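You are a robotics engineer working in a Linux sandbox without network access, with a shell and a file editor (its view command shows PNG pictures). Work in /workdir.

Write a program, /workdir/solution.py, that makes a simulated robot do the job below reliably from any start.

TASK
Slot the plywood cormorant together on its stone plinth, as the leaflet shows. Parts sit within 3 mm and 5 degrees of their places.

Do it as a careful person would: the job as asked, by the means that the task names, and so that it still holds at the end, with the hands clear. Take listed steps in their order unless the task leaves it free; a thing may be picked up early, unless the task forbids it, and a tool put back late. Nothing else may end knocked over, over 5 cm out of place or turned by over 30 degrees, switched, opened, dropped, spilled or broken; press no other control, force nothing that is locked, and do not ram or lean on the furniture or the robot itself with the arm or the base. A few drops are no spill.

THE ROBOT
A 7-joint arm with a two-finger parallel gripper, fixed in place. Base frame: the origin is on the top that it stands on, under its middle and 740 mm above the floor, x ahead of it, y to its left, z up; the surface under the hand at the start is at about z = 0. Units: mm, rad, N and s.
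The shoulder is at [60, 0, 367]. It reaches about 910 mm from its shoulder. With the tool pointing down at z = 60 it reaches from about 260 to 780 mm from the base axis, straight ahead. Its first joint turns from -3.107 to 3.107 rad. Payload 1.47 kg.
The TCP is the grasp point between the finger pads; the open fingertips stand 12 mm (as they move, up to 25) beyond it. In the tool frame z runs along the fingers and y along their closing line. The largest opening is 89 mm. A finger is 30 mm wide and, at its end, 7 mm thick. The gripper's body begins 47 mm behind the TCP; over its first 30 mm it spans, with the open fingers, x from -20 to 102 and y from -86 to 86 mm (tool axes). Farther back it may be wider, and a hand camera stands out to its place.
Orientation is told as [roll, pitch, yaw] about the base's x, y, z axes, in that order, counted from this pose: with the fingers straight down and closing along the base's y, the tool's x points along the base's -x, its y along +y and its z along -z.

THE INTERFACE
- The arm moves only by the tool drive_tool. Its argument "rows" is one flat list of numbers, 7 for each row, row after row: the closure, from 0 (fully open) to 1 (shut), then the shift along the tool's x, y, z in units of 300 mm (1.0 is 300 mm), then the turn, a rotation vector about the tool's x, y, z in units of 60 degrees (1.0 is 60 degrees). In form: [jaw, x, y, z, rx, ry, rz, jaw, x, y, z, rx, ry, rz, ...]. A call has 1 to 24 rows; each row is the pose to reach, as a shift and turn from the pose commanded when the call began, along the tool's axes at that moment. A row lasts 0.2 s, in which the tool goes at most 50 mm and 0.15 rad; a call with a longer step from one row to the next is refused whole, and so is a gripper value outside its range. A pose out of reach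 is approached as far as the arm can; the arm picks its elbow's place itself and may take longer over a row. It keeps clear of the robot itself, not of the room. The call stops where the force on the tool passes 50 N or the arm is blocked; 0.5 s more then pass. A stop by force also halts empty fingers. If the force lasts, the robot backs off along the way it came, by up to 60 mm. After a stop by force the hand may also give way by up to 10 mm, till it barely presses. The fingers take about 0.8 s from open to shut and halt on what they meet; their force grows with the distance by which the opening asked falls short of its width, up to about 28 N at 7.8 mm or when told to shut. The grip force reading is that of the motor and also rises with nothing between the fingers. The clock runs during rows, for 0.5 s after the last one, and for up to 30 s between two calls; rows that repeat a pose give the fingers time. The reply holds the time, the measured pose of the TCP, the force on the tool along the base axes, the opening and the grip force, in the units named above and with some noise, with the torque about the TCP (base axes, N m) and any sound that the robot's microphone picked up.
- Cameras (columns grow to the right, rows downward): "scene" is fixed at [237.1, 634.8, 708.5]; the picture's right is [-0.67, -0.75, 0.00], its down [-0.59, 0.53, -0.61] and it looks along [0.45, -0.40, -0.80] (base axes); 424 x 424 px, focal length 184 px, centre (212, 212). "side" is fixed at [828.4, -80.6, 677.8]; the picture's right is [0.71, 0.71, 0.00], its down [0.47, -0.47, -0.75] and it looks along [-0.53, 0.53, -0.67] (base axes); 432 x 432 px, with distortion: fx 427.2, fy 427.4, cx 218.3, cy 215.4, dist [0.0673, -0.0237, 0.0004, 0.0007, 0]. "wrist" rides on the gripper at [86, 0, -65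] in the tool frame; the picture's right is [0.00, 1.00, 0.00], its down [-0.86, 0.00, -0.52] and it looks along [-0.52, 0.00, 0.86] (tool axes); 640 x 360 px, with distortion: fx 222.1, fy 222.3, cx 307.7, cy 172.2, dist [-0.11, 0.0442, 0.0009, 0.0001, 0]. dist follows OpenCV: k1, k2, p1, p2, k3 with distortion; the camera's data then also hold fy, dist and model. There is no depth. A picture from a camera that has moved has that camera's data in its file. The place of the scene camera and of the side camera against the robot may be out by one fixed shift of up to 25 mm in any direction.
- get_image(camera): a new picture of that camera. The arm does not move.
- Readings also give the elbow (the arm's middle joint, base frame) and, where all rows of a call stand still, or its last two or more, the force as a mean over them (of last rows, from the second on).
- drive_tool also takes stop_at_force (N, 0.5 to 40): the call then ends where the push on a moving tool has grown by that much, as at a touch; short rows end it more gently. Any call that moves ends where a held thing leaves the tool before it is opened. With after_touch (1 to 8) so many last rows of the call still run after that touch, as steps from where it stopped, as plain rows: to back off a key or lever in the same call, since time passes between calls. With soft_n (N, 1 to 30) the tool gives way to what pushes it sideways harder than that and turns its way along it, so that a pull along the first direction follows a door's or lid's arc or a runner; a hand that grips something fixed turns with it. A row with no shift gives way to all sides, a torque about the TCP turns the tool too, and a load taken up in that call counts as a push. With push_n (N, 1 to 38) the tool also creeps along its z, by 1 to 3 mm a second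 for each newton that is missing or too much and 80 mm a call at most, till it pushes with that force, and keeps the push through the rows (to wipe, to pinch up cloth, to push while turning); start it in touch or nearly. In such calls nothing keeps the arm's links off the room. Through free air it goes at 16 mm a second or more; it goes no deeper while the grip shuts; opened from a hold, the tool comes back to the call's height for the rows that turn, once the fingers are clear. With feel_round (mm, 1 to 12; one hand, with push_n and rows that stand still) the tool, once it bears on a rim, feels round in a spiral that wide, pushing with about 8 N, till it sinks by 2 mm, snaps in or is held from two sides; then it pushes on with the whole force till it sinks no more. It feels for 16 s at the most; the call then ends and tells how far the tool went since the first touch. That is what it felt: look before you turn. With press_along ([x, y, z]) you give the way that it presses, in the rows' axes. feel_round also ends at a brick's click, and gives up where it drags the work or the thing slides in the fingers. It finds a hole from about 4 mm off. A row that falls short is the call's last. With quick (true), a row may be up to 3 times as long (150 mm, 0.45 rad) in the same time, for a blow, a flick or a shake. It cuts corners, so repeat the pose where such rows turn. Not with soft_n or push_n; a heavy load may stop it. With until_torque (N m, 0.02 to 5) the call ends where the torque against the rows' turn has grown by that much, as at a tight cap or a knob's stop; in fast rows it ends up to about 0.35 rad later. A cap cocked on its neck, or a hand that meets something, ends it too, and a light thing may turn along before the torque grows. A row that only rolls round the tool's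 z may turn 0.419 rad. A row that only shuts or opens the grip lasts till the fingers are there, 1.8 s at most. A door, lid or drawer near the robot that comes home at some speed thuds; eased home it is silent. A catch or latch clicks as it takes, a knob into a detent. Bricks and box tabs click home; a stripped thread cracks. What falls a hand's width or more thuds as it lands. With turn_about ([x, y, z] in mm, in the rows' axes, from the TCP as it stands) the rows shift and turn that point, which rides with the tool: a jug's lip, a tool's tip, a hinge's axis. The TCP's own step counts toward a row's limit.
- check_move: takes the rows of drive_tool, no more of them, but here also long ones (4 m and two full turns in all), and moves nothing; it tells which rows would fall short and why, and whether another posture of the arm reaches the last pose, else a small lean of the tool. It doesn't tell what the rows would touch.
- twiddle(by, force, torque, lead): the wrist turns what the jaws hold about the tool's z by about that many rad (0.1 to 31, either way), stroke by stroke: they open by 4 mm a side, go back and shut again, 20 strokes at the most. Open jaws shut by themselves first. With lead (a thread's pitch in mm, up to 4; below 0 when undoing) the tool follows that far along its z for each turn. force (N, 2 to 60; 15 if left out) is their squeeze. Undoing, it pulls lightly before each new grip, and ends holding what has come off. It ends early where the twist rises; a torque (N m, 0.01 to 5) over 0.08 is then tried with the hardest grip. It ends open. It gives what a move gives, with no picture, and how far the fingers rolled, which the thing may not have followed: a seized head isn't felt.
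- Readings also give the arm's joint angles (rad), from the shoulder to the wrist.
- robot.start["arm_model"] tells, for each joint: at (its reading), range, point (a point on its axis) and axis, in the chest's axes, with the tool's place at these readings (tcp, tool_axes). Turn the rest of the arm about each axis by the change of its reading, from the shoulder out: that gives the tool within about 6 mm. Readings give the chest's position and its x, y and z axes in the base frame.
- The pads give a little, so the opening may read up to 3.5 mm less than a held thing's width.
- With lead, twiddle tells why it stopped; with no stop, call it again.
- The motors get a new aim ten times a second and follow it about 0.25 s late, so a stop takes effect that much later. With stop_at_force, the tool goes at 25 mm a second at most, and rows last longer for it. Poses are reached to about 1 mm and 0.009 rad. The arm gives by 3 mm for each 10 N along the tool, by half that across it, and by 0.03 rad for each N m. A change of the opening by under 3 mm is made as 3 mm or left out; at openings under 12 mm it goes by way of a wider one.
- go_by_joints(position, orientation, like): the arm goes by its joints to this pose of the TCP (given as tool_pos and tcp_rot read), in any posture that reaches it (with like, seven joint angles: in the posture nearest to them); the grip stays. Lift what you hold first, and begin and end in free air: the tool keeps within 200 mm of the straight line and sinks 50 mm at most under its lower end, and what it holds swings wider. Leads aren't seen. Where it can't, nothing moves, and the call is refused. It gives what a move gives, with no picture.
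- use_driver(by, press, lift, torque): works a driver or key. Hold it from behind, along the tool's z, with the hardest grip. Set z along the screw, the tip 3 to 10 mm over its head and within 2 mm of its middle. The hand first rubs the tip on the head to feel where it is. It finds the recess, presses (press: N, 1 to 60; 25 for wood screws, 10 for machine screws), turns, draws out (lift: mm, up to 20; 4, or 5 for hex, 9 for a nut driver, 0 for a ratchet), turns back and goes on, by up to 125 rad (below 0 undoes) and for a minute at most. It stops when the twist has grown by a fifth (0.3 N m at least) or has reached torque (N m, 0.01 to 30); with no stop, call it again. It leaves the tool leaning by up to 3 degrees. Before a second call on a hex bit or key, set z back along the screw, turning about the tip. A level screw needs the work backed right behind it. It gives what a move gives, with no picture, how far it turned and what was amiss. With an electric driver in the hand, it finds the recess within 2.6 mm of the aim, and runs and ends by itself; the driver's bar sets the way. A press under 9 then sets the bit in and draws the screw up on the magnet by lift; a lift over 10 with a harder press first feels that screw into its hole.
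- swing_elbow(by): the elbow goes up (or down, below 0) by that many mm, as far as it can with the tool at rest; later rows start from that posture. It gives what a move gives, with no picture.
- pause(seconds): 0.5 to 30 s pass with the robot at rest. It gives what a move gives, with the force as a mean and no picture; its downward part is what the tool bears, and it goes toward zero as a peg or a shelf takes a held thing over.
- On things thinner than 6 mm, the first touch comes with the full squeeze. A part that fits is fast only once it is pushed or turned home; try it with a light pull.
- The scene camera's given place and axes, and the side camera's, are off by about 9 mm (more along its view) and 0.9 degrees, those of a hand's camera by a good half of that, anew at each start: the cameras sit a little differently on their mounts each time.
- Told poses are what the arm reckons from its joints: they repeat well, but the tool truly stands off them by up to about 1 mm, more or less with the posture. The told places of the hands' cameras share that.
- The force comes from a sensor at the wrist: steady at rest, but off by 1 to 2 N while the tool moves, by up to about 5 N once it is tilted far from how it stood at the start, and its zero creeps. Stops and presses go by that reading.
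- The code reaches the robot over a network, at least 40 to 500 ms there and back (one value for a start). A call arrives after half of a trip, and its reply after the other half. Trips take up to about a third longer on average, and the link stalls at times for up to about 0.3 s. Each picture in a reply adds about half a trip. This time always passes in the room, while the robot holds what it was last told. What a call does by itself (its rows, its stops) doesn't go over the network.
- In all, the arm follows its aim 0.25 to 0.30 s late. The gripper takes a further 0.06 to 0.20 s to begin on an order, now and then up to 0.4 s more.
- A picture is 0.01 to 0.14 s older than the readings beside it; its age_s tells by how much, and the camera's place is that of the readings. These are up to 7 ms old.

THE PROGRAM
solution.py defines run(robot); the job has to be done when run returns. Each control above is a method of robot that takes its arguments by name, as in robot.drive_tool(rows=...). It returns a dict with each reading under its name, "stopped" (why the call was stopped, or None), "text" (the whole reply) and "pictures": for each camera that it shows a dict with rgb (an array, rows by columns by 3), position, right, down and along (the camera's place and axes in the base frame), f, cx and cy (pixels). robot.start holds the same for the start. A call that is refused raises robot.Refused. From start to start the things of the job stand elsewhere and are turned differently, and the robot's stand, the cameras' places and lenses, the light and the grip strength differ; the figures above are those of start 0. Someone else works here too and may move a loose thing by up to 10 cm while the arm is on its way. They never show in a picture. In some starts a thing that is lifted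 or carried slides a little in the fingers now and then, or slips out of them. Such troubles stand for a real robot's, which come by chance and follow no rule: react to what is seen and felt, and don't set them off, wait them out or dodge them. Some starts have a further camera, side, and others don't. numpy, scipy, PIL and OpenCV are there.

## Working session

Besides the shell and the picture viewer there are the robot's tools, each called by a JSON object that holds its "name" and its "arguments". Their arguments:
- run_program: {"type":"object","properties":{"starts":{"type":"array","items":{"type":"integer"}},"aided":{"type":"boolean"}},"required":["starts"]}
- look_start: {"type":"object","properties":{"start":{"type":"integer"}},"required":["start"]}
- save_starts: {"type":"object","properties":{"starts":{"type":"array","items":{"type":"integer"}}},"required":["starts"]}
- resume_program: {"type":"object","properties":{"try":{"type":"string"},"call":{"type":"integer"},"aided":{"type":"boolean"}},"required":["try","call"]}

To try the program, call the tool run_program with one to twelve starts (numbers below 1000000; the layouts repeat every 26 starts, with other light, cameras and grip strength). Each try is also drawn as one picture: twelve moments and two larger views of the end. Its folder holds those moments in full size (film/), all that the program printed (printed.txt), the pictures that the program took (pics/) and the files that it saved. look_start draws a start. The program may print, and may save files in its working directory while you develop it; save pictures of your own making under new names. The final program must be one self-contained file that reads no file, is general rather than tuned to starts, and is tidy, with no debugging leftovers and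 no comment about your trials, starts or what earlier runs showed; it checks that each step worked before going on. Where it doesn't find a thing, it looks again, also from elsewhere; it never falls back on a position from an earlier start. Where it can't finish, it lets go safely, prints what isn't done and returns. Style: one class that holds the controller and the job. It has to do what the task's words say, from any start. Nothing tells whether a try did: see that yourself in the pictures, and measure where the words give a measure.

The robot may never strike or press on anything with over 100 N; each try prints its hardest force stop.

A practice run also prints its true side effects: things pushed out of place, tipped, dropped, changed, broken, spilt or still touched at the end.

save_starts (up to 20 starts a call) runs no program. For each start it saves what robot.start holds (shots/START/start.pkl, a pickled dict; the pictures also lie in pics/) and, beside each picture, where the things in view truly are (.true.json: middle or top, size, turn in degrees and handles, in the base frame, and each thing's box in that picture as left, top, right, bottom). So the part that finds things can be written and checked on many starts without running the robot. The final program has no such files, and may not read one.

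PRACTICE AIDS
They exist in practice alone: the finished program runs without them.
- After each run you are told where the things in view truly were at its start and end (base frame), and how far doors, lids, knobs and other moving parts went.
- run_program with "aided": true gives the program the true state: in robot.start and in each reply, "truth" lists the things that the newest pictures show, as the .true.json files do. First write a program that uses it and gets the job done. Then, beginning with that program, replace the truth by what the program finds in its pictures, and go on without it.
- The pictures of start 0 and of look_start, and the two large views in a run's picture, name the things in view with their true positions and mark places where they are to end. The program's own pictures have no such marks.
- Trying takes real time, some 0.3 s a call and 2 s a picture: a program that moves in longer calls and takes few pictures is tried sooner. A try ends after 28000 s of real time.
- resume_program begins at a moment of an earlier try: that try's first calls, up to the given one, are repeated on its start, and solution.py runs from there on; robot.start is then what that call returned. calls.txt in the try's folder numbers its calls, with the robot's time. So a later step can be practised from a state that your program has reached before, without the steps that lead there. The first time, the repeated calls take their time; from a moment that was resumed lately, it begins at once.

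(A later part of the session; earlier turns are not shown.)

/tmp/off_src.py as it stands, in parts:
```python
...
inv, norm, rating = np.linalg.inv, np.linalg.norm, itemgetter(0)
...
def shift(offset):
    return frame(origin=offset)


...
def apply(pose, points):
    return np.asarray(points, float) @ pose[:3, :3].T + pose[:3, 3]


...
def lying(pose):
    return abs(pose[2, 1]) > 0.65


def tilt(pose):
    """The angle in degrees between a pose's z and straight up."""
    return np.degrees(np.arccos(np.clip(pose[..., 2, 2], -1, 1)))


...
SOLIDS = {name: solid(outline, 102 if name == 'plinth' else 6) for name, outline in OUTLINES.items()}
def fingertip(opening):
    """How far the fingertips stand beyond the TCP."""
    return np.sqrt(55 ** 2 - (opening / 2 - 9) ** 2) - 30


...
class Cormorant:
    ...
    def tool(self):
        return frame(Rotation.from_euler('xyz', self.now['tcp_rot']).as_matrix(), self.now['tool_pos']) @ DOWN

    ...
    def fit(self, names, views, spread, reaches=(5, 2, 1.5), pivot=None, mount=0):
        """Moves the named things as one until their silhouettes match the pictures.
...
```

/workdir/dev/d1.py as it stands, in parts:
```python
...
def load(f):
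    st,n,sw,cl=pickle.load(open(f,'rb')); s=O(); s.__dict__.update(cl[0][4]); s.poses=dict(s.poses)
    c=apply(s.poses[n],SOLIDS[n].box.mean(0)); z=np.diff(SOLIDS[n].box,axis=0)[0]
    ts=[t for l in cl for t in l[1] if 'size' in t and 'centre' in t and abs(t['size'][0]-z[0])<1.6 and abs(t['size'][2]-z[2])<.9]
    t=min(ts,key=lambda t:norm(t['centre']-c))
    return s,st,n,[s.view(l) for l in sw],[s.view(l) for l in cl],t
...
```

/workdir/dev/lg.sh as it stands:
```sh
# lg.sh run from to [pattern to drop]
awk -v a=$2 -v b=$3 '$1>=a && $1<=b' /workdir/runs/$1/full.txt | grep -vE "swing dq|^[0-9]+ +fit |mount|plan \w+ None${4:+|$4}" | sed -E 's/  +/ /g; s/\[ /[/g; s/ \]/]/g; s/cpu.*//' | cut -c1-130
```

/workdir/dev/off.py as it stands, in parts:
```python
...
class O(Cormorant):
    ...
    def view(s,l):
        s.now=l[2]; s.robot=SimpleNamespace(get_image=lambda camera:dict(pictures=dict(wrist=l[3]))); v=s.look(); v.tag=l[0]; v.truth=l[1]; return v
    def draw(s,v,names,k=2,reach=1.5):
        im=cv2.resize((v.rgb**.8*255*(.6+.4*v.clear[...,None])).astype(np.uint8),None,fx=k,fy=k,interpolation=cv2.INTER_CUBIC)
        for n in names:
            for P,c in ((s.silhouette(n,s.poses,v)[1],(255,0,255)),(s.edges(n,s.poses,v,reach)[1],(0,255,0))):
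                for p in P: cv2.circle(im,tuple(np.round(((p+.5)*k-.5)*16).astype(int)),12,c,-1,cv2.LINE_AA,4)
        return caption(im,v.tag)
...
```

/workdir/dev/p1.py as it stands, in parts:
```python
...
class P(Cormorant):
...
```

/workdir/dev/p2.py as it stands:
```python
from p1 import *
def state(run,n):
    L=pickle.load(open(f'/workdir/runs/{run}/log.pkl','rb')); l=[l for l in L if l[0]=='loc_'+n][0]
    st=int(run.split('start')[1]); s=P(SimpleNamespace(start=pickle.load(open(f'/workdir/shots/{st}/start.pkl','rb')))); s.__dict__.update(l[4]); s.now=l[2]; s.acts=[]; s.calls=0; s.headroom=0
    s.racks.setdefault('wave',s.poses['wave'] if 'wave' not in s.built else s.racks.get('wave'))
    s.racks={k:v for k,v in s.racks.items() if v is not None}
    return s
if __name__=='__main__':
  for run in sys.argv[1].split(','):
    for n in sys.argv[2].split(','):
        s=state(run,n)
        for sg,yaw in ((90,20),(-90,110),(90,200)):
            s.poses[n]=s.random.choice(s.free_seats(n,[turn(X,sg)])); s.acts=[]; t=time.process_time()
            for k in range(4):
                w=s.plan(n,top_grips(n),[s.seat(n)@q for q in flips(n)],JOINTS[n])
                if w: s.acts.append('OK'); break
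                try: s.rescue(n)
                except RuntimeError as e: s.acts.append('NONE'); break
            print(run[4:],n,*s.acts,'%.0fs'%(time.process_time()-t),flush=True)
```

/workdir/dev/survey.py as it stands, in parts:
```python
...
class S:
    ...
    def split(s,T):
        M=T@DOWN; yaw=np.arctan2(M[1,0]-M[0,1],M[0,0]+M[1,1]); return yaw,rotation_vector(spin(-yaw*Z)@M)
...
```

View /workdir/tmp/q3.png

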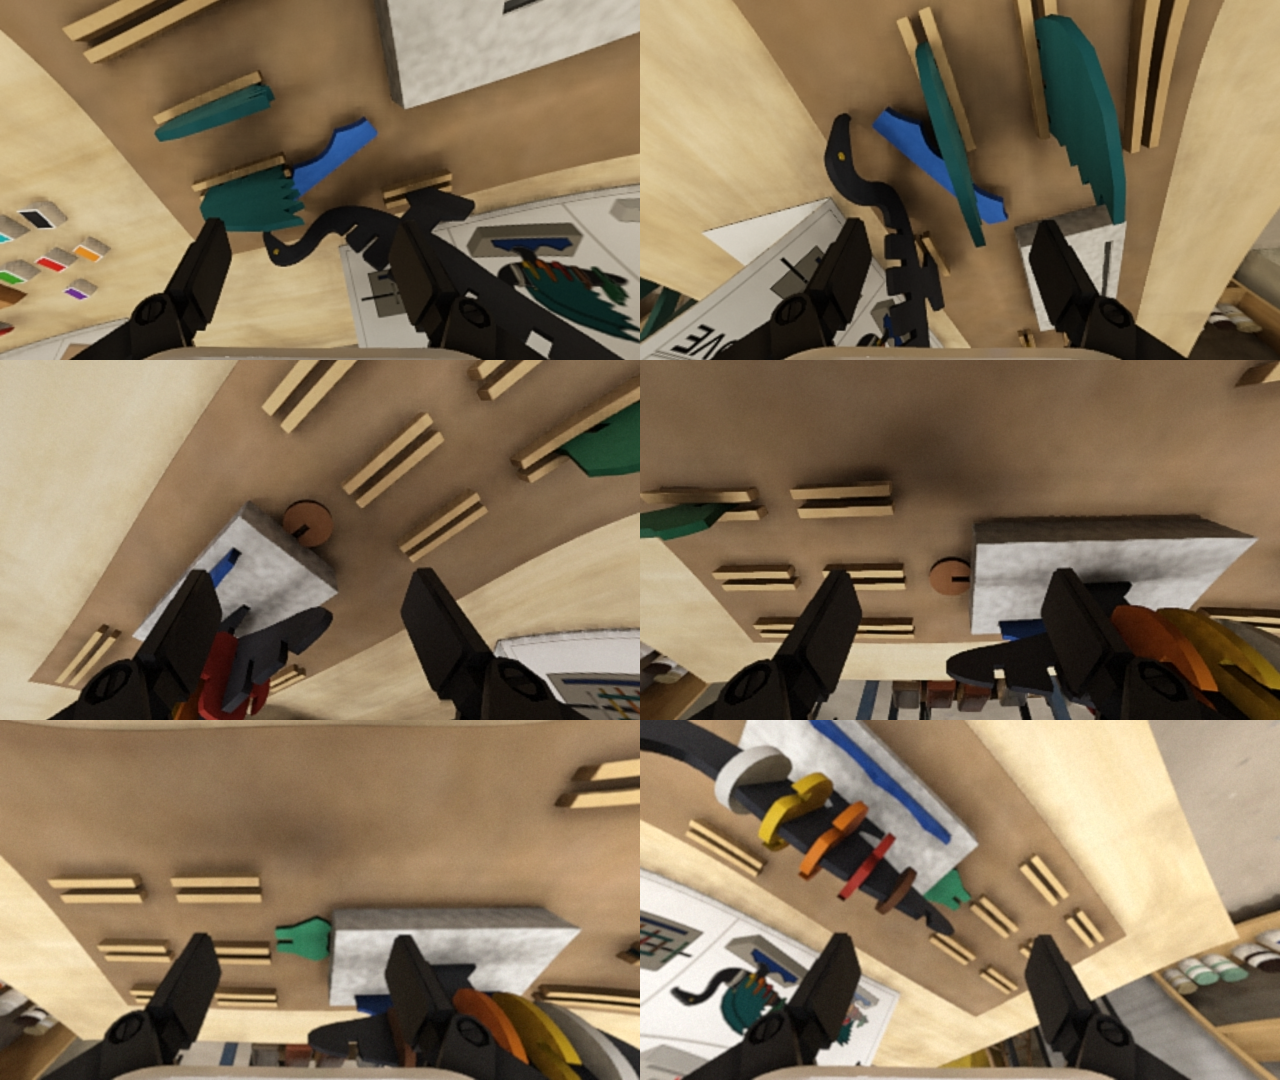

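```bash
cd /workdir; cat > dev/pk2.py <<'E'
import sys,glob,re
for f in sorted(glob.glob(f'/workdir/runs/{sys.argv[1]}*/full.txt')):
    cur=[];head=''
    for l in open(f).read().split('\n')+['0 picked end']:
        w=l.split()
        if len(w)<2: continue
        l=re.sub(r'\s+',' ',l).replace('[ ','[').replace(' ]',']')
        if w[1]=='TRANSFER': pre=l[:60]
        if w[1]=='plan': pre=''
        if w[1]=='picked':
            if len(cur)>4: print(f.split('/')[-2][4:],head); [print('     ',c) for c in cur[:3]+cur[-2:]]
            cur=[];head=pre+' | '+l
        if w[1]=='peck': cur.append(' '.join(l.split()[2:]).replace('rise 0.0 ',''))
E
python dev/pk2.py 025
```

```text
start1  | 241 picked yellow 6.0 [-0.3 0.5 0.5] tilt 0
      32.4 rise 18.1 at [-0.7 0.6] [2.2 1.7 -6.6] tilt 0
      32.5 rise 18.1 at [-1.7 -0.4] [2.4 1.8 -6.7] tilt 0
      32.7 rise 18.1 at [1.1 0.4] [2.3 1. -6.9] tilt 1
      30.8 rise 18.1 at [2.1 0.3] [2.5 0.9 -6.] tilt 1
      18.7 rise 18.1 at [-1.6 -1.7] [2.2 1. -5.9] tilt 1
start1  | 352 picked orange 6.0 [0.1 0.6 0.1] tilt 0
      52.1 rise 14.3 at [-1.6 0.6] [-0.9 1.6 -0.4] tilt 1
      25.8 rise 14.3 at [-1.2 0.] [-1.1 1.7 -0.1] tilt 0
      26.3 rise 14.3 at [-1.7 2.4] [-1.6 1.2 0.4] tilt 1
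      26.5 rise 14.3 at [-2.4 2.3] [-1.1 1.4 0.2] tilt 1
      25.9 rise 14.3 at [-2.7 0.4] [-1.5 1.6 -0.2] tilt 0
start10  | 746 picked wing1 6.0 [6.2 0.5 -30.] tilt 1
      43.9 at [0.1 -0.6] [5.5 2. -29.9] tilt 0
      43.6 at [-1.1 0.2] [5.7 1.4 -29.7] tilt 1
      43.4 at [1.6 -0.1] [6. 1.6 -29.5] tilt 1
      43.5 at [2. 0.2] [5.6 1.3 -29.5] tilt 1
      43.6 at [0.6 -2.3] [6.1 1.8 -29.7] tilt 1
start10 1309 TRANSFER wing2 edge>rack5 tilts 50 61 open 65 exit [0.  | 1352 picked wing2 52.4 [1.3 -0.7 -1.5] tilt 92
      7.7 at [-0.9 0.1] [0.3 -1.9 -3.9] tilt 10
      8.7 at [-0.1 0.7] [-0.1 -2.4 -3.5] tilt 11
      8.1 at [-1.1 0.1] [0.2 -2.9 -3.2] tilt 11
      10.2 at [-1.1 0.2] [-0.1 -2.2 -4.2] tilt 13
      10.7 at [-1.6 0.8] [-0.8 -2.4 -4.5] tilt 13
start14  | 98 picked wave 6.0 [0. -1.2 -10.1] tilt 3
      10.5 at [-0.5 -0.4] [0.4 -0.1 -10.5] tilt 3
      10.3 at [0.2 -0.4] [-0.3 -0.1 -10.3] tilt 3
      10.2 at [0.2 -0.1] [-0.3 0.6 -10.2] tilt 1
      9.5 at [-0.9 0.1] [-0.2 0.4 -9.5] tilt 1
      9.4 at [-0.9 1.3] [-0.2 -0.9 -9.4] tilt 1
start16 560 TRANSFER wave edge>rack90 tilts 56 34 open 37 exit [0. 0 | 609 picked wave 27.5 [-0.8 -0.5 0.6] tilt 92
      13.0 at [13. 0.3] [-2.1 -2.1 -0.3] tilt 88
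      13.0 at [13.1 1.7] [-2. -2.5 0.] tilt 89
      13.0 at [13.1 -0.6] [-2.1 -2.2 -0.] tilt 89
      12.8 at [12.9 2.1] [-1.8 -3.9 -0.9] tilt 90
      12.9 at [12.7 -2.8] [-1.8 -4. -1.1] tilt 90
start17  | 98 picked wave 6.1 [0.7 -0.4 -0.3] tilt 1
      9.2 at [-0.4 -0.5] [-1.8 -1. -0.2] tilt 0
      9.4 at [0. -1.1] [-2.2 -0.4 -0.4] tilt 1
      10.0 at [-0.6 1.] [-1.5 -0.6 0.] tilt 1
      3.4 at [0.8 -0.7] [-2. -0.8 0.6] tilt 3 R
      3.4 at [0.7 -0.7] [-1.9 -0.8 0.6] tilt 3 R
start17  | 270 picked wave 6.1 [-0.6 0.2 -0.5] tilt 3
      9.9 at [0.3 0.4] [1.5 0.1 -0.9] tilt 0
      3.9 at [-1.2 -0.2] [1.1 -0.3 0.] tilt 3
      5.1 at [0.8 0.1] [2. 0.4 -0.2] tilt 4
      3.2 at [-1.5 0.3] [1.3 0.2 -0.3] tilt 3 R
      3.3 at [-1.1 0.1] [2. 0.4 0.6] tilt 3 R
start17  | 449 picked wave 6.1 [-0.6 0.3 -0.7] tilt 3
      4.1 at [-0.8 0.3] [1.8 0. -0.1] tilt 3
      4.5 at [-0.2 0.3] [1. 0.2 -0.5] tilt 4
      5.0 at [0.9 0.5] [2. 0. 0.] tilt 4
      5.2 at [2.4 0.3] [1.4 0.2 -0.2] tilt 4
      2.3 at [-1.9 -0.] [1.5 0.4 -0.2] tilt 2
start22 1387 TRANSFER wing2 edge>rack5 tilts 32 61 open 89 exit [0.  | 1435 picked wing2 77.8 [1.3 -1.6 -2.2] tilt 90
      11.3 rise 2.8 at [-0.6 0.4] [-0.7 -3.6 -0.4] tilt 5
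      11.0 rise 2.8 at [-1.6 0.7] [-0.1 -3.4 -0.1] tilt 5
      11.2 rise 2.8 at [-1.2 -0.7] [-0.1 -4. -0.3] tilt 6
      10.8 rise 2.8 at [-1. 1.] [0. -4. 0.3] tilt 7
      11.0 rise 2.8 at [-1.1 0.9] [-0.3 -4.2 -0.1] tilt 8
start22 1538 TRANSFER wing2 edge>rack5 tilts 32 61 open 89 exit [0.  | 1584 picked wing2 77.8 [0.3 0.9 -3.9] tilt 89
      13.9 rise 2.8 at [-1.1 -0.4] [1.8 4.3 -1.7] tilt 7
      14.2 rise 2.8 at [-1.1 0.] [2.1 4.7 -1.] tilt 7
      13.9 rise 2.8 at [-1.6 0.] [2.1 4.2 -0.9] tilt 8
      11.1 rise 2.8 at [-1.1 -1.1] [1.2 4.4 -1.] tilt 12
      7.9 rise 2.8 at [-1. 1.1] [1.3 5. -0.7] tilt 14
start22 1694 TRANSFER wing2 edge>rack5 tilts 32 61 open 89 exit [0.  | 1746 picked wing2 77.8 [1.2 -0.6 -2.5] tilt 89
      11.6 rise 2.8 at [-2. 0.4] [0.2 -3. -0.7] tilt 6
      11.9 rise 2.8 at [-1. 1.] [0.1 -3.5 0.1] tilt 7
      11.8 rise 2.8 at [-0.4 -0.8] [-0.5 -3.2 0.1] tilt 7
      11.6 rise 2.8 at [-0.7 0.6] [0.3 -2.8 -0.4] tilt 8
      11.2 rise 2.8 at [-0.5 -2.1] [-0.9 -2.8 -0.4] tilt 9
start23  | 98 picked wave 6.1 [-0.2 1. 0.4] tilt 1
      2.5 at [0.6 -1.7] [-0.6 1.2 0.5] tilt 2
      2.5 at [0.5 -1.7] [-0.6 1.2 0.5] tilt 2
      2.3 at [0.5 -1.6] [-0.5 1. 0.7] tilt 2 R
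      3.2 at [-0.4 -2.1] [0.2 1.6 0.8] tilt 3 R
      3.1 at [-0.3 -2.1] [0.1 1.5 0.9] tilt 3 R
start25 558 TRANSFER brown edge>rack60 tilts 64 29 open 51 exit [0.  | 603 picked brown 39.8 [-0.3 -0.1 -0.7] tilt 112
      12.3 rise 4.3 at [10.6 0.5] [-1.9 -0.6 0.1] tilt 61
      12.1 rise 4.3 at [10.1 -0.1] [-1.5 -0.9 -0.3] tilt 61
      12.4 rise 4.3 at [10.5 0.2] [-1.9 -1.1 0.1] tilt 62
      13.2 rise 4.3 at [11.2 1.4] [-2.4 -2.3 -0.3] tilt 73
      11.4 rise 4.3 at [9.7 0.3] [-1.4 -3.2 -0.7] tilt 75
```

```bash
cd /workdir/dev; cat > q7.py <<'E'
from p2 import *
ims=[]
for f in sorted(glob.glob('/workdir/runs/025*/log.pkl')+glob.glob('/workdir/runs/020*/log.pkl')):
    L=pickle.load(open(f,'rb')); st=int(f.split('start')[1].split('/')[0]); s=P(SimpleNamespace(start=pickle.load(open(f'/workdir/shots/{st}/start.pkl','rb'))))
    P0=None
    for l in L:
        for t in l[1]:
            if t['name']=='stone plinth': P0=t
        n=l[4]['held']
        if not n or l[2]['width']<10 or lying(l[4]['poses'][n]): continue
        s.__dict__.update(l[4]); v=O.view(s,l); b=SOLIDS[n].box; z=b[1]-b[0]
        ts=[t for t in l[1] if 'size' in t and abs(t['size'][0]-z[0])<1.6 and abs(t['size'][2]-z[2])<.9]
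        if not ts: continue
        T=s.poses[n]; c=apply(T,b.mean(0)); t=min(ts,key=lambda t:norm(t['centre']-c)); d=P0['centre']-apply(s.poses['plinth'],15*Z)
        err=lambda T:T[:3,:3].T@(t['centre']-apply(T,b.mean(0))-d)
        p,sup=s.fit([n],[v],(3,0.5,3,1.5,6,1.5),(16,8,4,2),pivot=s.tool()@shift(fingertip(l[2]['width'])*Z))
        lean=lambda T:np.degrees(np.arcsin(T[2,1]))
        print(f.split('/')[-2][:3],st,n,'w%.0f'%l[2]['width'],'y %.1f -> %.1f'%(err(T)[1],err(p[n])[1]),'z %.1f -> %.1f'%(err(T)[2],err(p[n])[2]),'sup %.2f'%sup,'lean %.1f'%lean(p[n]),'tilt %.0f est %.1f true %s'%(tilt(T),tilt(p[n]),t['tilt']))
        if n in('wing1','wing2','wave','body'): s.poses.update(p); ims.append(O.draw(s,v,[n],1))
ims=ims[:12]
cv2.imwrite('/workdir/tmp/q3.png',np.vstack([np.hstack(ims[i:i+3]) for i in range(0,len(ims)-2,3)])[...,::-1])
E
OMP_NUM_THREADS=1 python q7.py
```

```text
020 13 yellow w60 y -2.1 -> -1.4 z -1.6 -> -0.3 sup 0.88 lean 0.9 tilt 0 est 0.9 true 1
020 13 wing1 w79 y -1.5 -> -0.9 z -0.2 -> -0.5 sup 0.70 lean 1.4 tilt 5 est 5.8 true 6
020 14 white w46 y 0.0 -> 1.2 z 1.4 -> -4.3 sup 0.02 lean 3.0 tilt 0 est 3.0 true 3
020 14 yellow w56 y -0.9 -> -0.1 z -0.6 -> -0.1 sup 0.81 lean -0.3 tilt 30 est 29.8 true 30
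020 17 yellow w59 y -1.9 -> -2.9 z -0.7 -> -0.6 sup 0.81 lean 0.8 tilt 0 est 0.8 true 1
020 17 yellow w60 y 1.1 -> 1.0 z -0.1 -> -0.2 sup 1.00 lean -0.5 tilt 0 est 0.5 true 1
020 2 orange w64 y 1.3 -> 0.9 z -0.4 -> -2.2 sup 0.71 lean 1.1 tilt 0 est 1.1 true 1
020 24 brown w41 y -0.9 -> -2.2 z -0.0 -> 0.0 sup 0.75 lean -1.5 tilt 30 est 30.9 true 32
020 25 brown w40 y -0.0 -> 0.4 z -1.4 -> -1.1 sup 0.41 lean 1.3 tilt 30 est 30.0 true 35
020 4 brown w39 y -0.9 -> -0.9 z -1.9 -> -1.3 sup 0.68 lean -4.3 tilt 30 est 30.1 true 30
025 1 orange w65 y 1.4 -> 2.0 z 0.8 -> 0.0 sup 0.70 lean 1.6 tilt 0 est 3.7 true 3
025 1 tail w54 y -3.2 -> -0.6 z 0.4 -> -2.2 sup 0.71 lean 0.2 tilt 0 est 0.6 true 1
025 10 orange w64 y -0.5 -> -1.7 z -1.1 -> 0.4 sup 0.10 lean -2.3 tilt 0 est 2.5 true 0
025 10 wing1 w82 y -0.7 -> -0.2 z 0.7 -> -0.9 sup 0.42 lean -1.1 tilt 5 est 6.3 true 6
025 10 wing2 w52 y -2.1 -> -1.8 z -3.4 -> -0.5 sup 0.78 lean -0.4 tilt 5 est 10.7 true 11
025 14 white w45 y -1.5 -> -4.1 z -0.1 -> 1.6 sup 0.36 lean 9.7 tilt 0 est 9.7 true 1
025 14 white w45 y 0.6 -> 2.7 z 1.2 -> -0.7 sup 0.36 lean -0.1 tilt 0 est 1.3 true 2
025 14 yellow w60 y 0.3 -> 1.6 z -0.1 -> -2.4 sup 0.91 lean 1.4 tilt 0 est 1.6 true 1
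025 16 wave w28 y -2.5 -> 0.4 z 0.6 -> -0.4 sup 0.85 lean 0.3 tilt 90 est 88.0 true 88
025 17 white w45 y -0.8 -> -0.9 z -0.9 -> -0.2 sup 0.04 lean 0.6 tilt 0 est 0.6 true 3
025 17 orange w65 y -0.2 -> -1.4 z -0.5 -> -0.5 sup 0.14 lean 0.7 tilt 0 est 0.7 true 1
025 22 white w45 y 0.8 -> 1.2 z -1.2 -> -1.6 sup 0.48 lean -0.1 tilt 0 est 0.2 true 0
025 22 red w59 y -0.4 -> 0.6 z -0.5 -> -0.1 sup 0.98 lean 0.3 tilt 0 est 0.4 true 0
025 22 wing2 w78 y -3.5 -> -2.2 z 0.2 -> 0.2 sup 0.51 lean -0.7 tilt 5 est 5.1 true 5
025 22 wing2 w77 y 4.6 -> 1.8 z -1.1 -> 0.5 sup 0.47 lean 2.6 tilt 5 est 7.4 true 7
025 22 wing2 w78 y -2.8 -> -2.1 z -0.6 -> -0.6 sup 0.47 lean -1.3 tilt 5 est 5.1 true 5
025 22 wing2 w82 y 2.4 -> 1.5 z 1.8 -> -0.3 sup 0.44 lean -0.3 tilt 5 est 6.3 true 6
025 24 body w28 y -1.4 -> -2.5 z 2.2 -> -0.2 sup 0.77 lean -2.4 tilt 3 est 3.7 true 3
025 25 brown w40 y -0.2 -> 0.8 z -0.1 -> 0.8 sup 0.68 lean 5.5 tilt 60 est 59.1 true 61
025 25 brown w40 y 1.2 -> -1.2 z -0.2 -> -0.5 sup 0.85 lean -0.3 tilt 30 est 30.9 true 31
025 25 wing2 w78 y 0.2 -> 0.1 z -0.9 -> 0.1 sup 0.40 lean 1.7 tilt 5 est 5.4 true 5
025 3 wave w24 y -6.6 -> -2.9 z 1.6 -> -1.1 sup 0.96 lean -5.7 tilt 90 est 88.0 true 88
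025 4 yellow w60 y -1.5 -> 0.1 z -2.6 -> -2.1 sup 0.88 lean 0.4 tilt 0 est 0.8 true 0
```

View /workdir/tmp/q3.png

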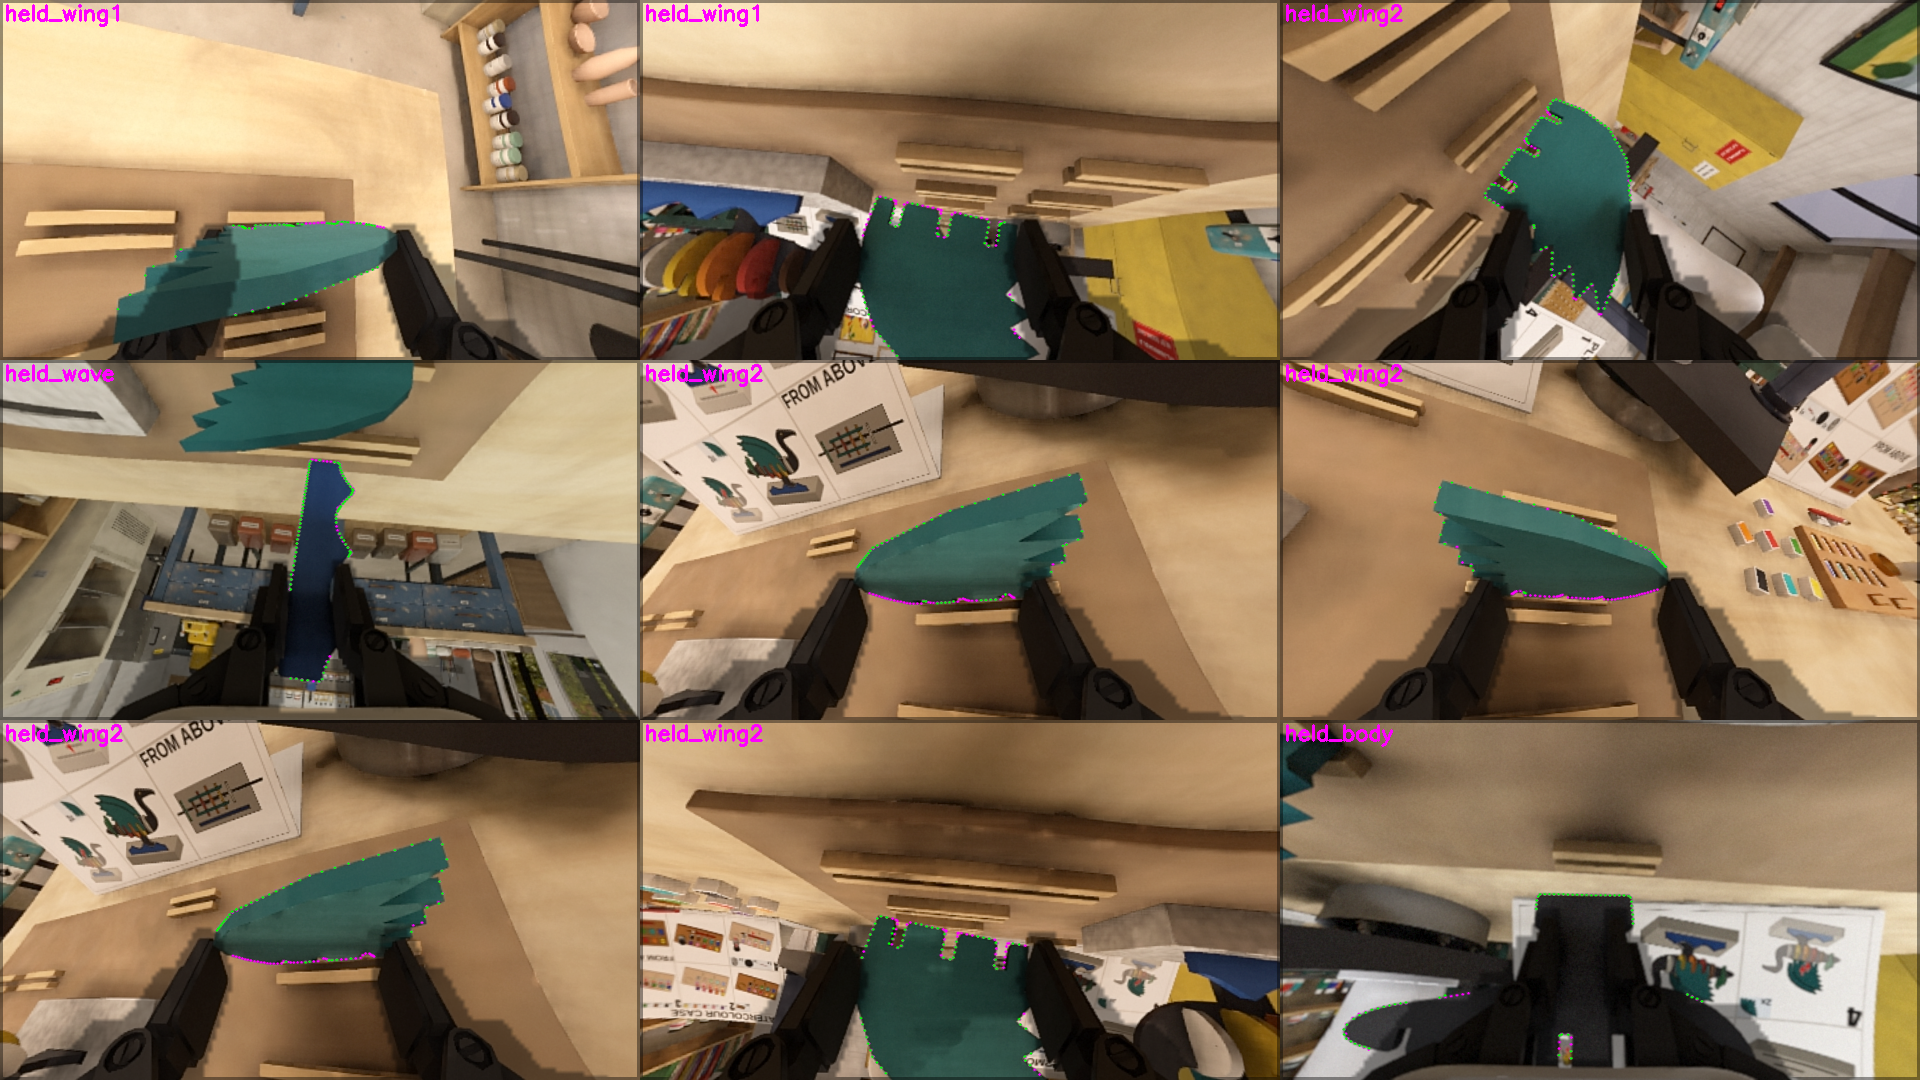

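```bash
cd /workdir; for f in runs/025*/full.txt; do awk -v r=${f:14:2} '/picked wave [56]\./{p=1;printf "\n%s: ",r} p&&/peck/{gsub(/\[ +/,"[");printf "%s%s,%s ",$3,$7,$8} p&&/INSPECT|SETBACK/{printf "%s %s",$2,$4;p=0}' $f; done; echo; bash dev/lg.sh 025_start1 352 520 | cut -c1-75 | head -22
```

```text
1/: 0.1[0.3,-0.5] INSPECT True
10: SETBACK wave
10: 0.1[-0.1,0.1] INSPECT True
14: 10.5[-0.5,-0.4] 10.3[0.2,-0.4] 10.2[0.2,-0.1] 10.2[-0.4,-0.1] 9.9[0.1,-0.1] 10.1[-0.7,-0.2] 10.1[0.2,1.1] 9.6[0.2,0.2] 9.7[-0.6,0.4] 9.7[-0.8,-0.9] 9.5[-0.3,0.6] 9.5[-0.9,0.1] 9.4[-0.9,1.3] INSPECT True
16: SETBACK wave
17: 9.2[-0.4,-0.5] 9.4[0.,-1.1] 10.0[-0.6,1. 3.8[0.5,-0.3] 4.4[-1.4,-0.6] 3.0[1.6,-0.3] 3.4[0.9,-0.7] 3.4[0.8,-0.7] 3.4[0.7,-0.7] INSPECT False
17: 9.9[0.3,0.4] 3.9[-1.2,-0.2] 5.1[0.8,0.1] 4.9[2.5,-0.1] 2.8[-2.4,-0.1] 2.6[-2.4,-0.3] 3.1[-1.6,0.3] 3.2[-1.5,0.3] 3.3[-1.1,0.1] INSPECT False
17: 4.1[-0.8,0.3] 4.5[-0.2,0.3] 5.0[0.9,0.5] 5.2[1.9,0.1] 5.2[2.4,0.3] 2.3[-1.9,-0. INSPECT True
22: 0.1[0.4,-1. INSPECT True
23: 2.5[0.6,-1.7] 2.5[0.5,-1.7] 2.3[0.5,-1.6] 3.2[-0.3,-2. 3.2[-0.4,-2.1] 3.1[-0.3,-2.1] INSPECT False
23: 0.7[-0.,1.] INSPECT True
24: 0.4[0.3,0.2] INSPECT True
25: 0.1[-0.3,-1.4] INSPECT True
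3/: SETBACK wave
4/: 9.7[0.8,-0.4] 3.2[-1.9,-1.8] 1.4[-2.6,-2.2] INSPECT True
6/: 1.2[0.3,-0.7] INSPECT True
352 picked orange 6.0 [0.1 0.6 0.1] tilt 0
364 peck 52.1 rise 14.3 at [-1.6 0.6] [-0.9 1.6 -0.4] tilt 1 
375 peck 25.8 rise 14.3 at [-1.2 0.] [-1.1 1.7 -0.1] tilt 0 
382 peck 26.3 rise 14.3 at [-1.7 2.4] [-1.6 1.2 0.4] tilt 1 
390 peck 25.8 rise 14.3 at [-1.7 -1.4] [-1.7 1.7 -0.2] tilt 1 
397 peck 27.7 rise 14.3 at [-2.3 3.4] [-1. 1.2 0.] tilt 2 
405 peck 26.0 rise 14.3 at [-1.9 -2.3] [-1.5 1.6 -0.4] tilt 1 
412 peck 26.3 rise 14.3 at [-1.8 1.3] [-1.6 1.5 -0.6] tilt 0 
419 peck 25.8 rise 14.3 at [-3. -1.1] [-1.3 1. -0.1] tilt 0 
429 peck 26.4 rise 14.3 at [-2.1 3.2] [-1.3 1.5 0.3] tilt 1 
438 peck 26.1 rise 14.3 at [-3.1 -2.1] [-1.3 1.4 -0.4] tilt 1 
444 peck 25.8 rise 14.3 at [-1.6 -0.5] [-1.6 1.5 -0.1] tilt 0 
451 peck 26.5 rise 14.3 at [-2.4 2.3] [-1.1 1.4 0.2] tilt 1 
457 peck 25.9 rise 14.3 at [-2.7 0.4] [-1.5 1.6 -0.2] tilt 0 
492 INSPECT orange False [178.4 -46.8 -101.2] tilt 90
492 SETBACK the orange part does not sit in its place
```

```bash
cd /workdir && ls -la . src dev && wc -l src/*.py && cat dev/build.py dev/ed.py
```

```text
.:
total 120
drwxr-xr-x 10 agent agent  4096 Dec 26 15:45 .
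drwxr-xr-x 22 root  root   4096 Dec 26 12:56 ..
drwxr-xr-x  2 agent agent  4096 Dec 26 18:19 data
drwxr-xr-x  2 agent agent  4096 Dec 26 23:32 dev
drwxr-xr-x  2 agent agent  4096 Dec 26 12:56 pics
drwxr-xr-x 99 agent agent  4096 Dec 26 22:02 runs
drwxr-xr-x 42 agent agent  4096 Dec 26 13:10 shots
-rw-r--r--  1 agent agent 81600 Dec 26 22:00 solution.py
drwxr-xr-x  2 agent agent  4096 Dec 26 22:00 src
drwxr-xr-x  3 agent agent  4096 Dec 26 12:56 start0
drwxr-xr-x  5 agent agent  4096 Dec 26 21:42 tmp

dev:
total 916
drwxr-xr-x  2 agent agent   4096 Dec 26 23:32 .
drwxr-xr-x 10 agent agent   4096 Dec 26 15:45 ..
-rw-r--r--  1 agent agent   1857 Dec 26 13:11 base.py
-rw-r--r--  1 agent agent    366 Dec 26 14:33 build.py
-rw-r--r--  1 agent agent   3330 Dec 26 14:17 cal.pkl
-rw-r--r--  1 agent agent   1006 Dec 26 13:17 cal0.py
-rw-r--r--  1 agent agent   2213 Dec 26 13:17 cal1.py
-rw-r--r--  1 agent agent   1135 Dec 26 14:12 col.py
-rw-r--r--  1 agent agent   3105 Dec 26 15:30 collect.py
-rw-r--r--  1 agent agent 623038 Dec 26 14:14 colours.pkl
-rw-r--r--  1 agent agent   1061 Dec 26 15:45 d1.py
-rw-r--r--  1 agent agent   1039 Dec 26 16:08 d10.py
-rw-r--r--  1 agent agent    506 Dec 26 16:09 d11.py
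-rw-r--r--  1 agent agent   1420 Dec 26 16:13 d2.py
-rw-r--r--  1 agent agent    619 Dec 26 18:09 d3.py
-rw-r--r--  1 agent agent    580 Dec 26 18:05 d4.py
-rw-r--r--  1 agent agent    786 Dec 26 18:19 d5.py
-rw-r--r--  1 agent agent    933 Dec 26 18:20 d6.py
-rw-r--r--  1 agent agent   1137 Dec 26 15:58 d7.py
-rw-r--r--  1 agent agent    839 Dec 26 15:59 d8.py
-rw-r--r--  1 agent agent    797 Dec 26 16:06 d9.py
-rw-r--r--  1 agent agent    641 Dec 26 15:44 data.py
-rw-r--r--  1 agent agent   1051 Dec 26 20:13 drop.py
-rw-r--r--  1 agent agent    643 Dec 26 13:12 e1.py
-rw-r--r--  1 agent agent   1456 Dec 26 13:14 e2.py
-rw-r--r--  1 agent agent   1636 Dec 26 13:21 e3.py
-rw-r--r--  1 agent agent   6289 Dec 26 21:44 e4.py
-rw-r--r--  1 agent agent   2839 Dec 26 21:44 e5.py
-rw-r--r--  1 agent agent   2015 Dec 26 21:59 e6.py
-rw-r--r--  1 agent agent    454 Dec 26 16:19 ed.py
-rw-r--r--  1 agent agent   1080 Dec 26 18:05 ex.py
-rw-r--r--  1 agent agent    829 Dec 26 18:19 ex2.py
-rw-r--r--  1 agent agent   1138 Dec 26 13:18 faces.py
-rw-r--r--  1 agent agent    628 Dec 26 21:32 fin.py
-rw-r--r--  1 agent agent   3364 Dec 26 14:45 gold.pkl
-rw-r--r--  1 agent agent   6339 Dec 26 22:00 h.py
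-rw-r--r--  1 agent agent    234 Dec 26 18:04 lg.sh
-rw-r--r--  1 agent agent   1685 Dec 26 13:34 lib.py
-rw-r--r--  1 agent agent   1539 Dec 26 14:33 off.py
-rw-r--r--  1 agent agent   1816 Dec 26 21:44 p1.py
-rw-r--r--  1 agent agent   1124 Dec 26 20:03 p2.py
-rw-r--r--  1 agent agent   1187 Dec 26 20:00 p3.py
-rw-r--r--  1 agent agent    722 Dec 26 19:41 pk.py
-rw-r--r--  1 agent agent    609 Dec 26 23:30 pk2.py
-rw-r--r--  1 agent agent   1079 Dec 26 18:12 probe.py
-rw-r--r--  1 agent agent    829 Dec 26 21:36 probe2.py
-rw-r--r--  1 agent agent    317 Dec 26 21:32 q1.py
-rw-r--r--  1 agent agent    542 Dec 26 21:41 q2.py
-rw-r--r--  1 agent agent   1466 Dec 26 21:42 q3.py
-rw-r--r--  1 agent agent    508 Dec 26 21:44 q4.py
-rw-r--r--  1 agent agent    822 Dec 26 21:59 q5.py
-rw-r--r--  1 agent agent    256 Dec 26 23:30 q6.py
-rw-r--r--  1 agent agent   1515 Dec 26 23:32 q7.py
-rw-r--r--  1 agent agent    910 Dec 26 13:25 shapes.py
-rw-r--r--  1 agent agent    664 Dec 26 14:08 sheet.py
-rw-r--r--  1 agent agent   1078 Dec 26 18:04 slides.py
-rw-r--r--  1 agent agent   5737 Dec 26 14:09 survey.py
-rw-r--r--  1 agent agent    282 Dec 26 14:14 t1.py
-rw-r--r--  1 agent agent   2030 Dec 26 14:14 t2.py
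-rw-r--r--  1 agent agent    699 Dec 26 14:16 t3.py
-rw-r--r--  1 agent agent    959 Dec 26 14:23 t4.py
-rw-r--r--  1 agent agent    395 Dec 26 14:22 t5.py
-rw-r--r--  1 agent agent   1525 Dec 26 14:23 t6.py
-rw-r--r--  1 agent agent   1032 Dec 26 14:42 t7.py
-rw-r--r--  1 agent agent   1327 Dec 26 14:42 t8.py
-rw-r--r--  1 agent agent    409 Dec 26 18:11 tr.py
-rw-r--r--  1 agent agent  12187 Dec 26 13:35 v1.py
-rw-r--r--  1 agent agent  12037 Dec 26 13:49 v2.py
-rw-r--r--  1 agent agent   3403 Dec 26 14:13 vis.py
-rw-r--r--  1 agent agent    240 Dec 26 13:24 x2.npy

src:
total 100
drwxr-xr-x  2 agent agent  4096 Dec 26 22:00 .
drwxr-xr-x 10 agent agent  4096 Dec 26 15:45 ..
-rw-r--r--  1 agent agent  2292 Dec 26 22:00 a_geometry.py
-rw-r--r--  1 agent agent  6499 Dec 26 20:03 b2_solids.py
-rw-r--r--  1 agent agent   955 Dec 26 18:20 b3_paint.py
-rw-r--r--  1 agent agent  4559 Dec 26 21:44 b4_grips.py
-rw-r--r--  1 agent agent  4555 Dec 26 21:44 b_shapes.py
-rw-r--r--  1 agent agent 10245 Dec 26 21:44 c_motion.py
-rw-r--r--  1 agent agent 15928 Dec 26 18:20 d_vision.py
-rw-r--r--  1 agent agent 29173 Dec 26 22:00 e_job.py
   89 src/a_geometry.py
  134 src/b2_solids.py
   22 src/b3_paint.py
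   88 src/b4_grips.py
   84 src/b_shapes.py
  198 src/c_motion.py
  263 src/d_vision.py
  549 src/e_job.py
 1427 total
"""python dev/build.py [harness]  -> solution.py"""
import sys,glob
src=''.join(open(f).read() for f in sorted(glob.glob('/workdir/src/*.py'),key=lambda f:f.replace('b_shapes','b1')))
for h in sys.argv[1:]: src+='\n\n'+open(f'/workdir/dev/{h}.py').read()
open('/workdir/solution.py','w').write(src); compile(src,'solution.py','exec'); print(src.count('\n'),'lines')
V='/workdir/src/d_vision.py'; J='/workdir/src/e_job.py'; M='/workdir/src/c_motion.py'; B='/workdir/src/b_shapes.py'; G='/workdir/src/b4_grips.py'; S='/workdir/src/b2_solids.py'; A='/workdir/src/a_geometry.py'; H='/workdir/dev/h.py'
def sub(f,a,b):
    s=open(f).read(); assert s.count(a)==1,(f,a,s.count(a)); open(f,'w').write(s.replace(a,b))
def between(f,a,b,new):
    s=open(f).read(); i=s.index(a); j=s.index(b,i); open(f,'w').write(s[:i]+new+s[j:])
```

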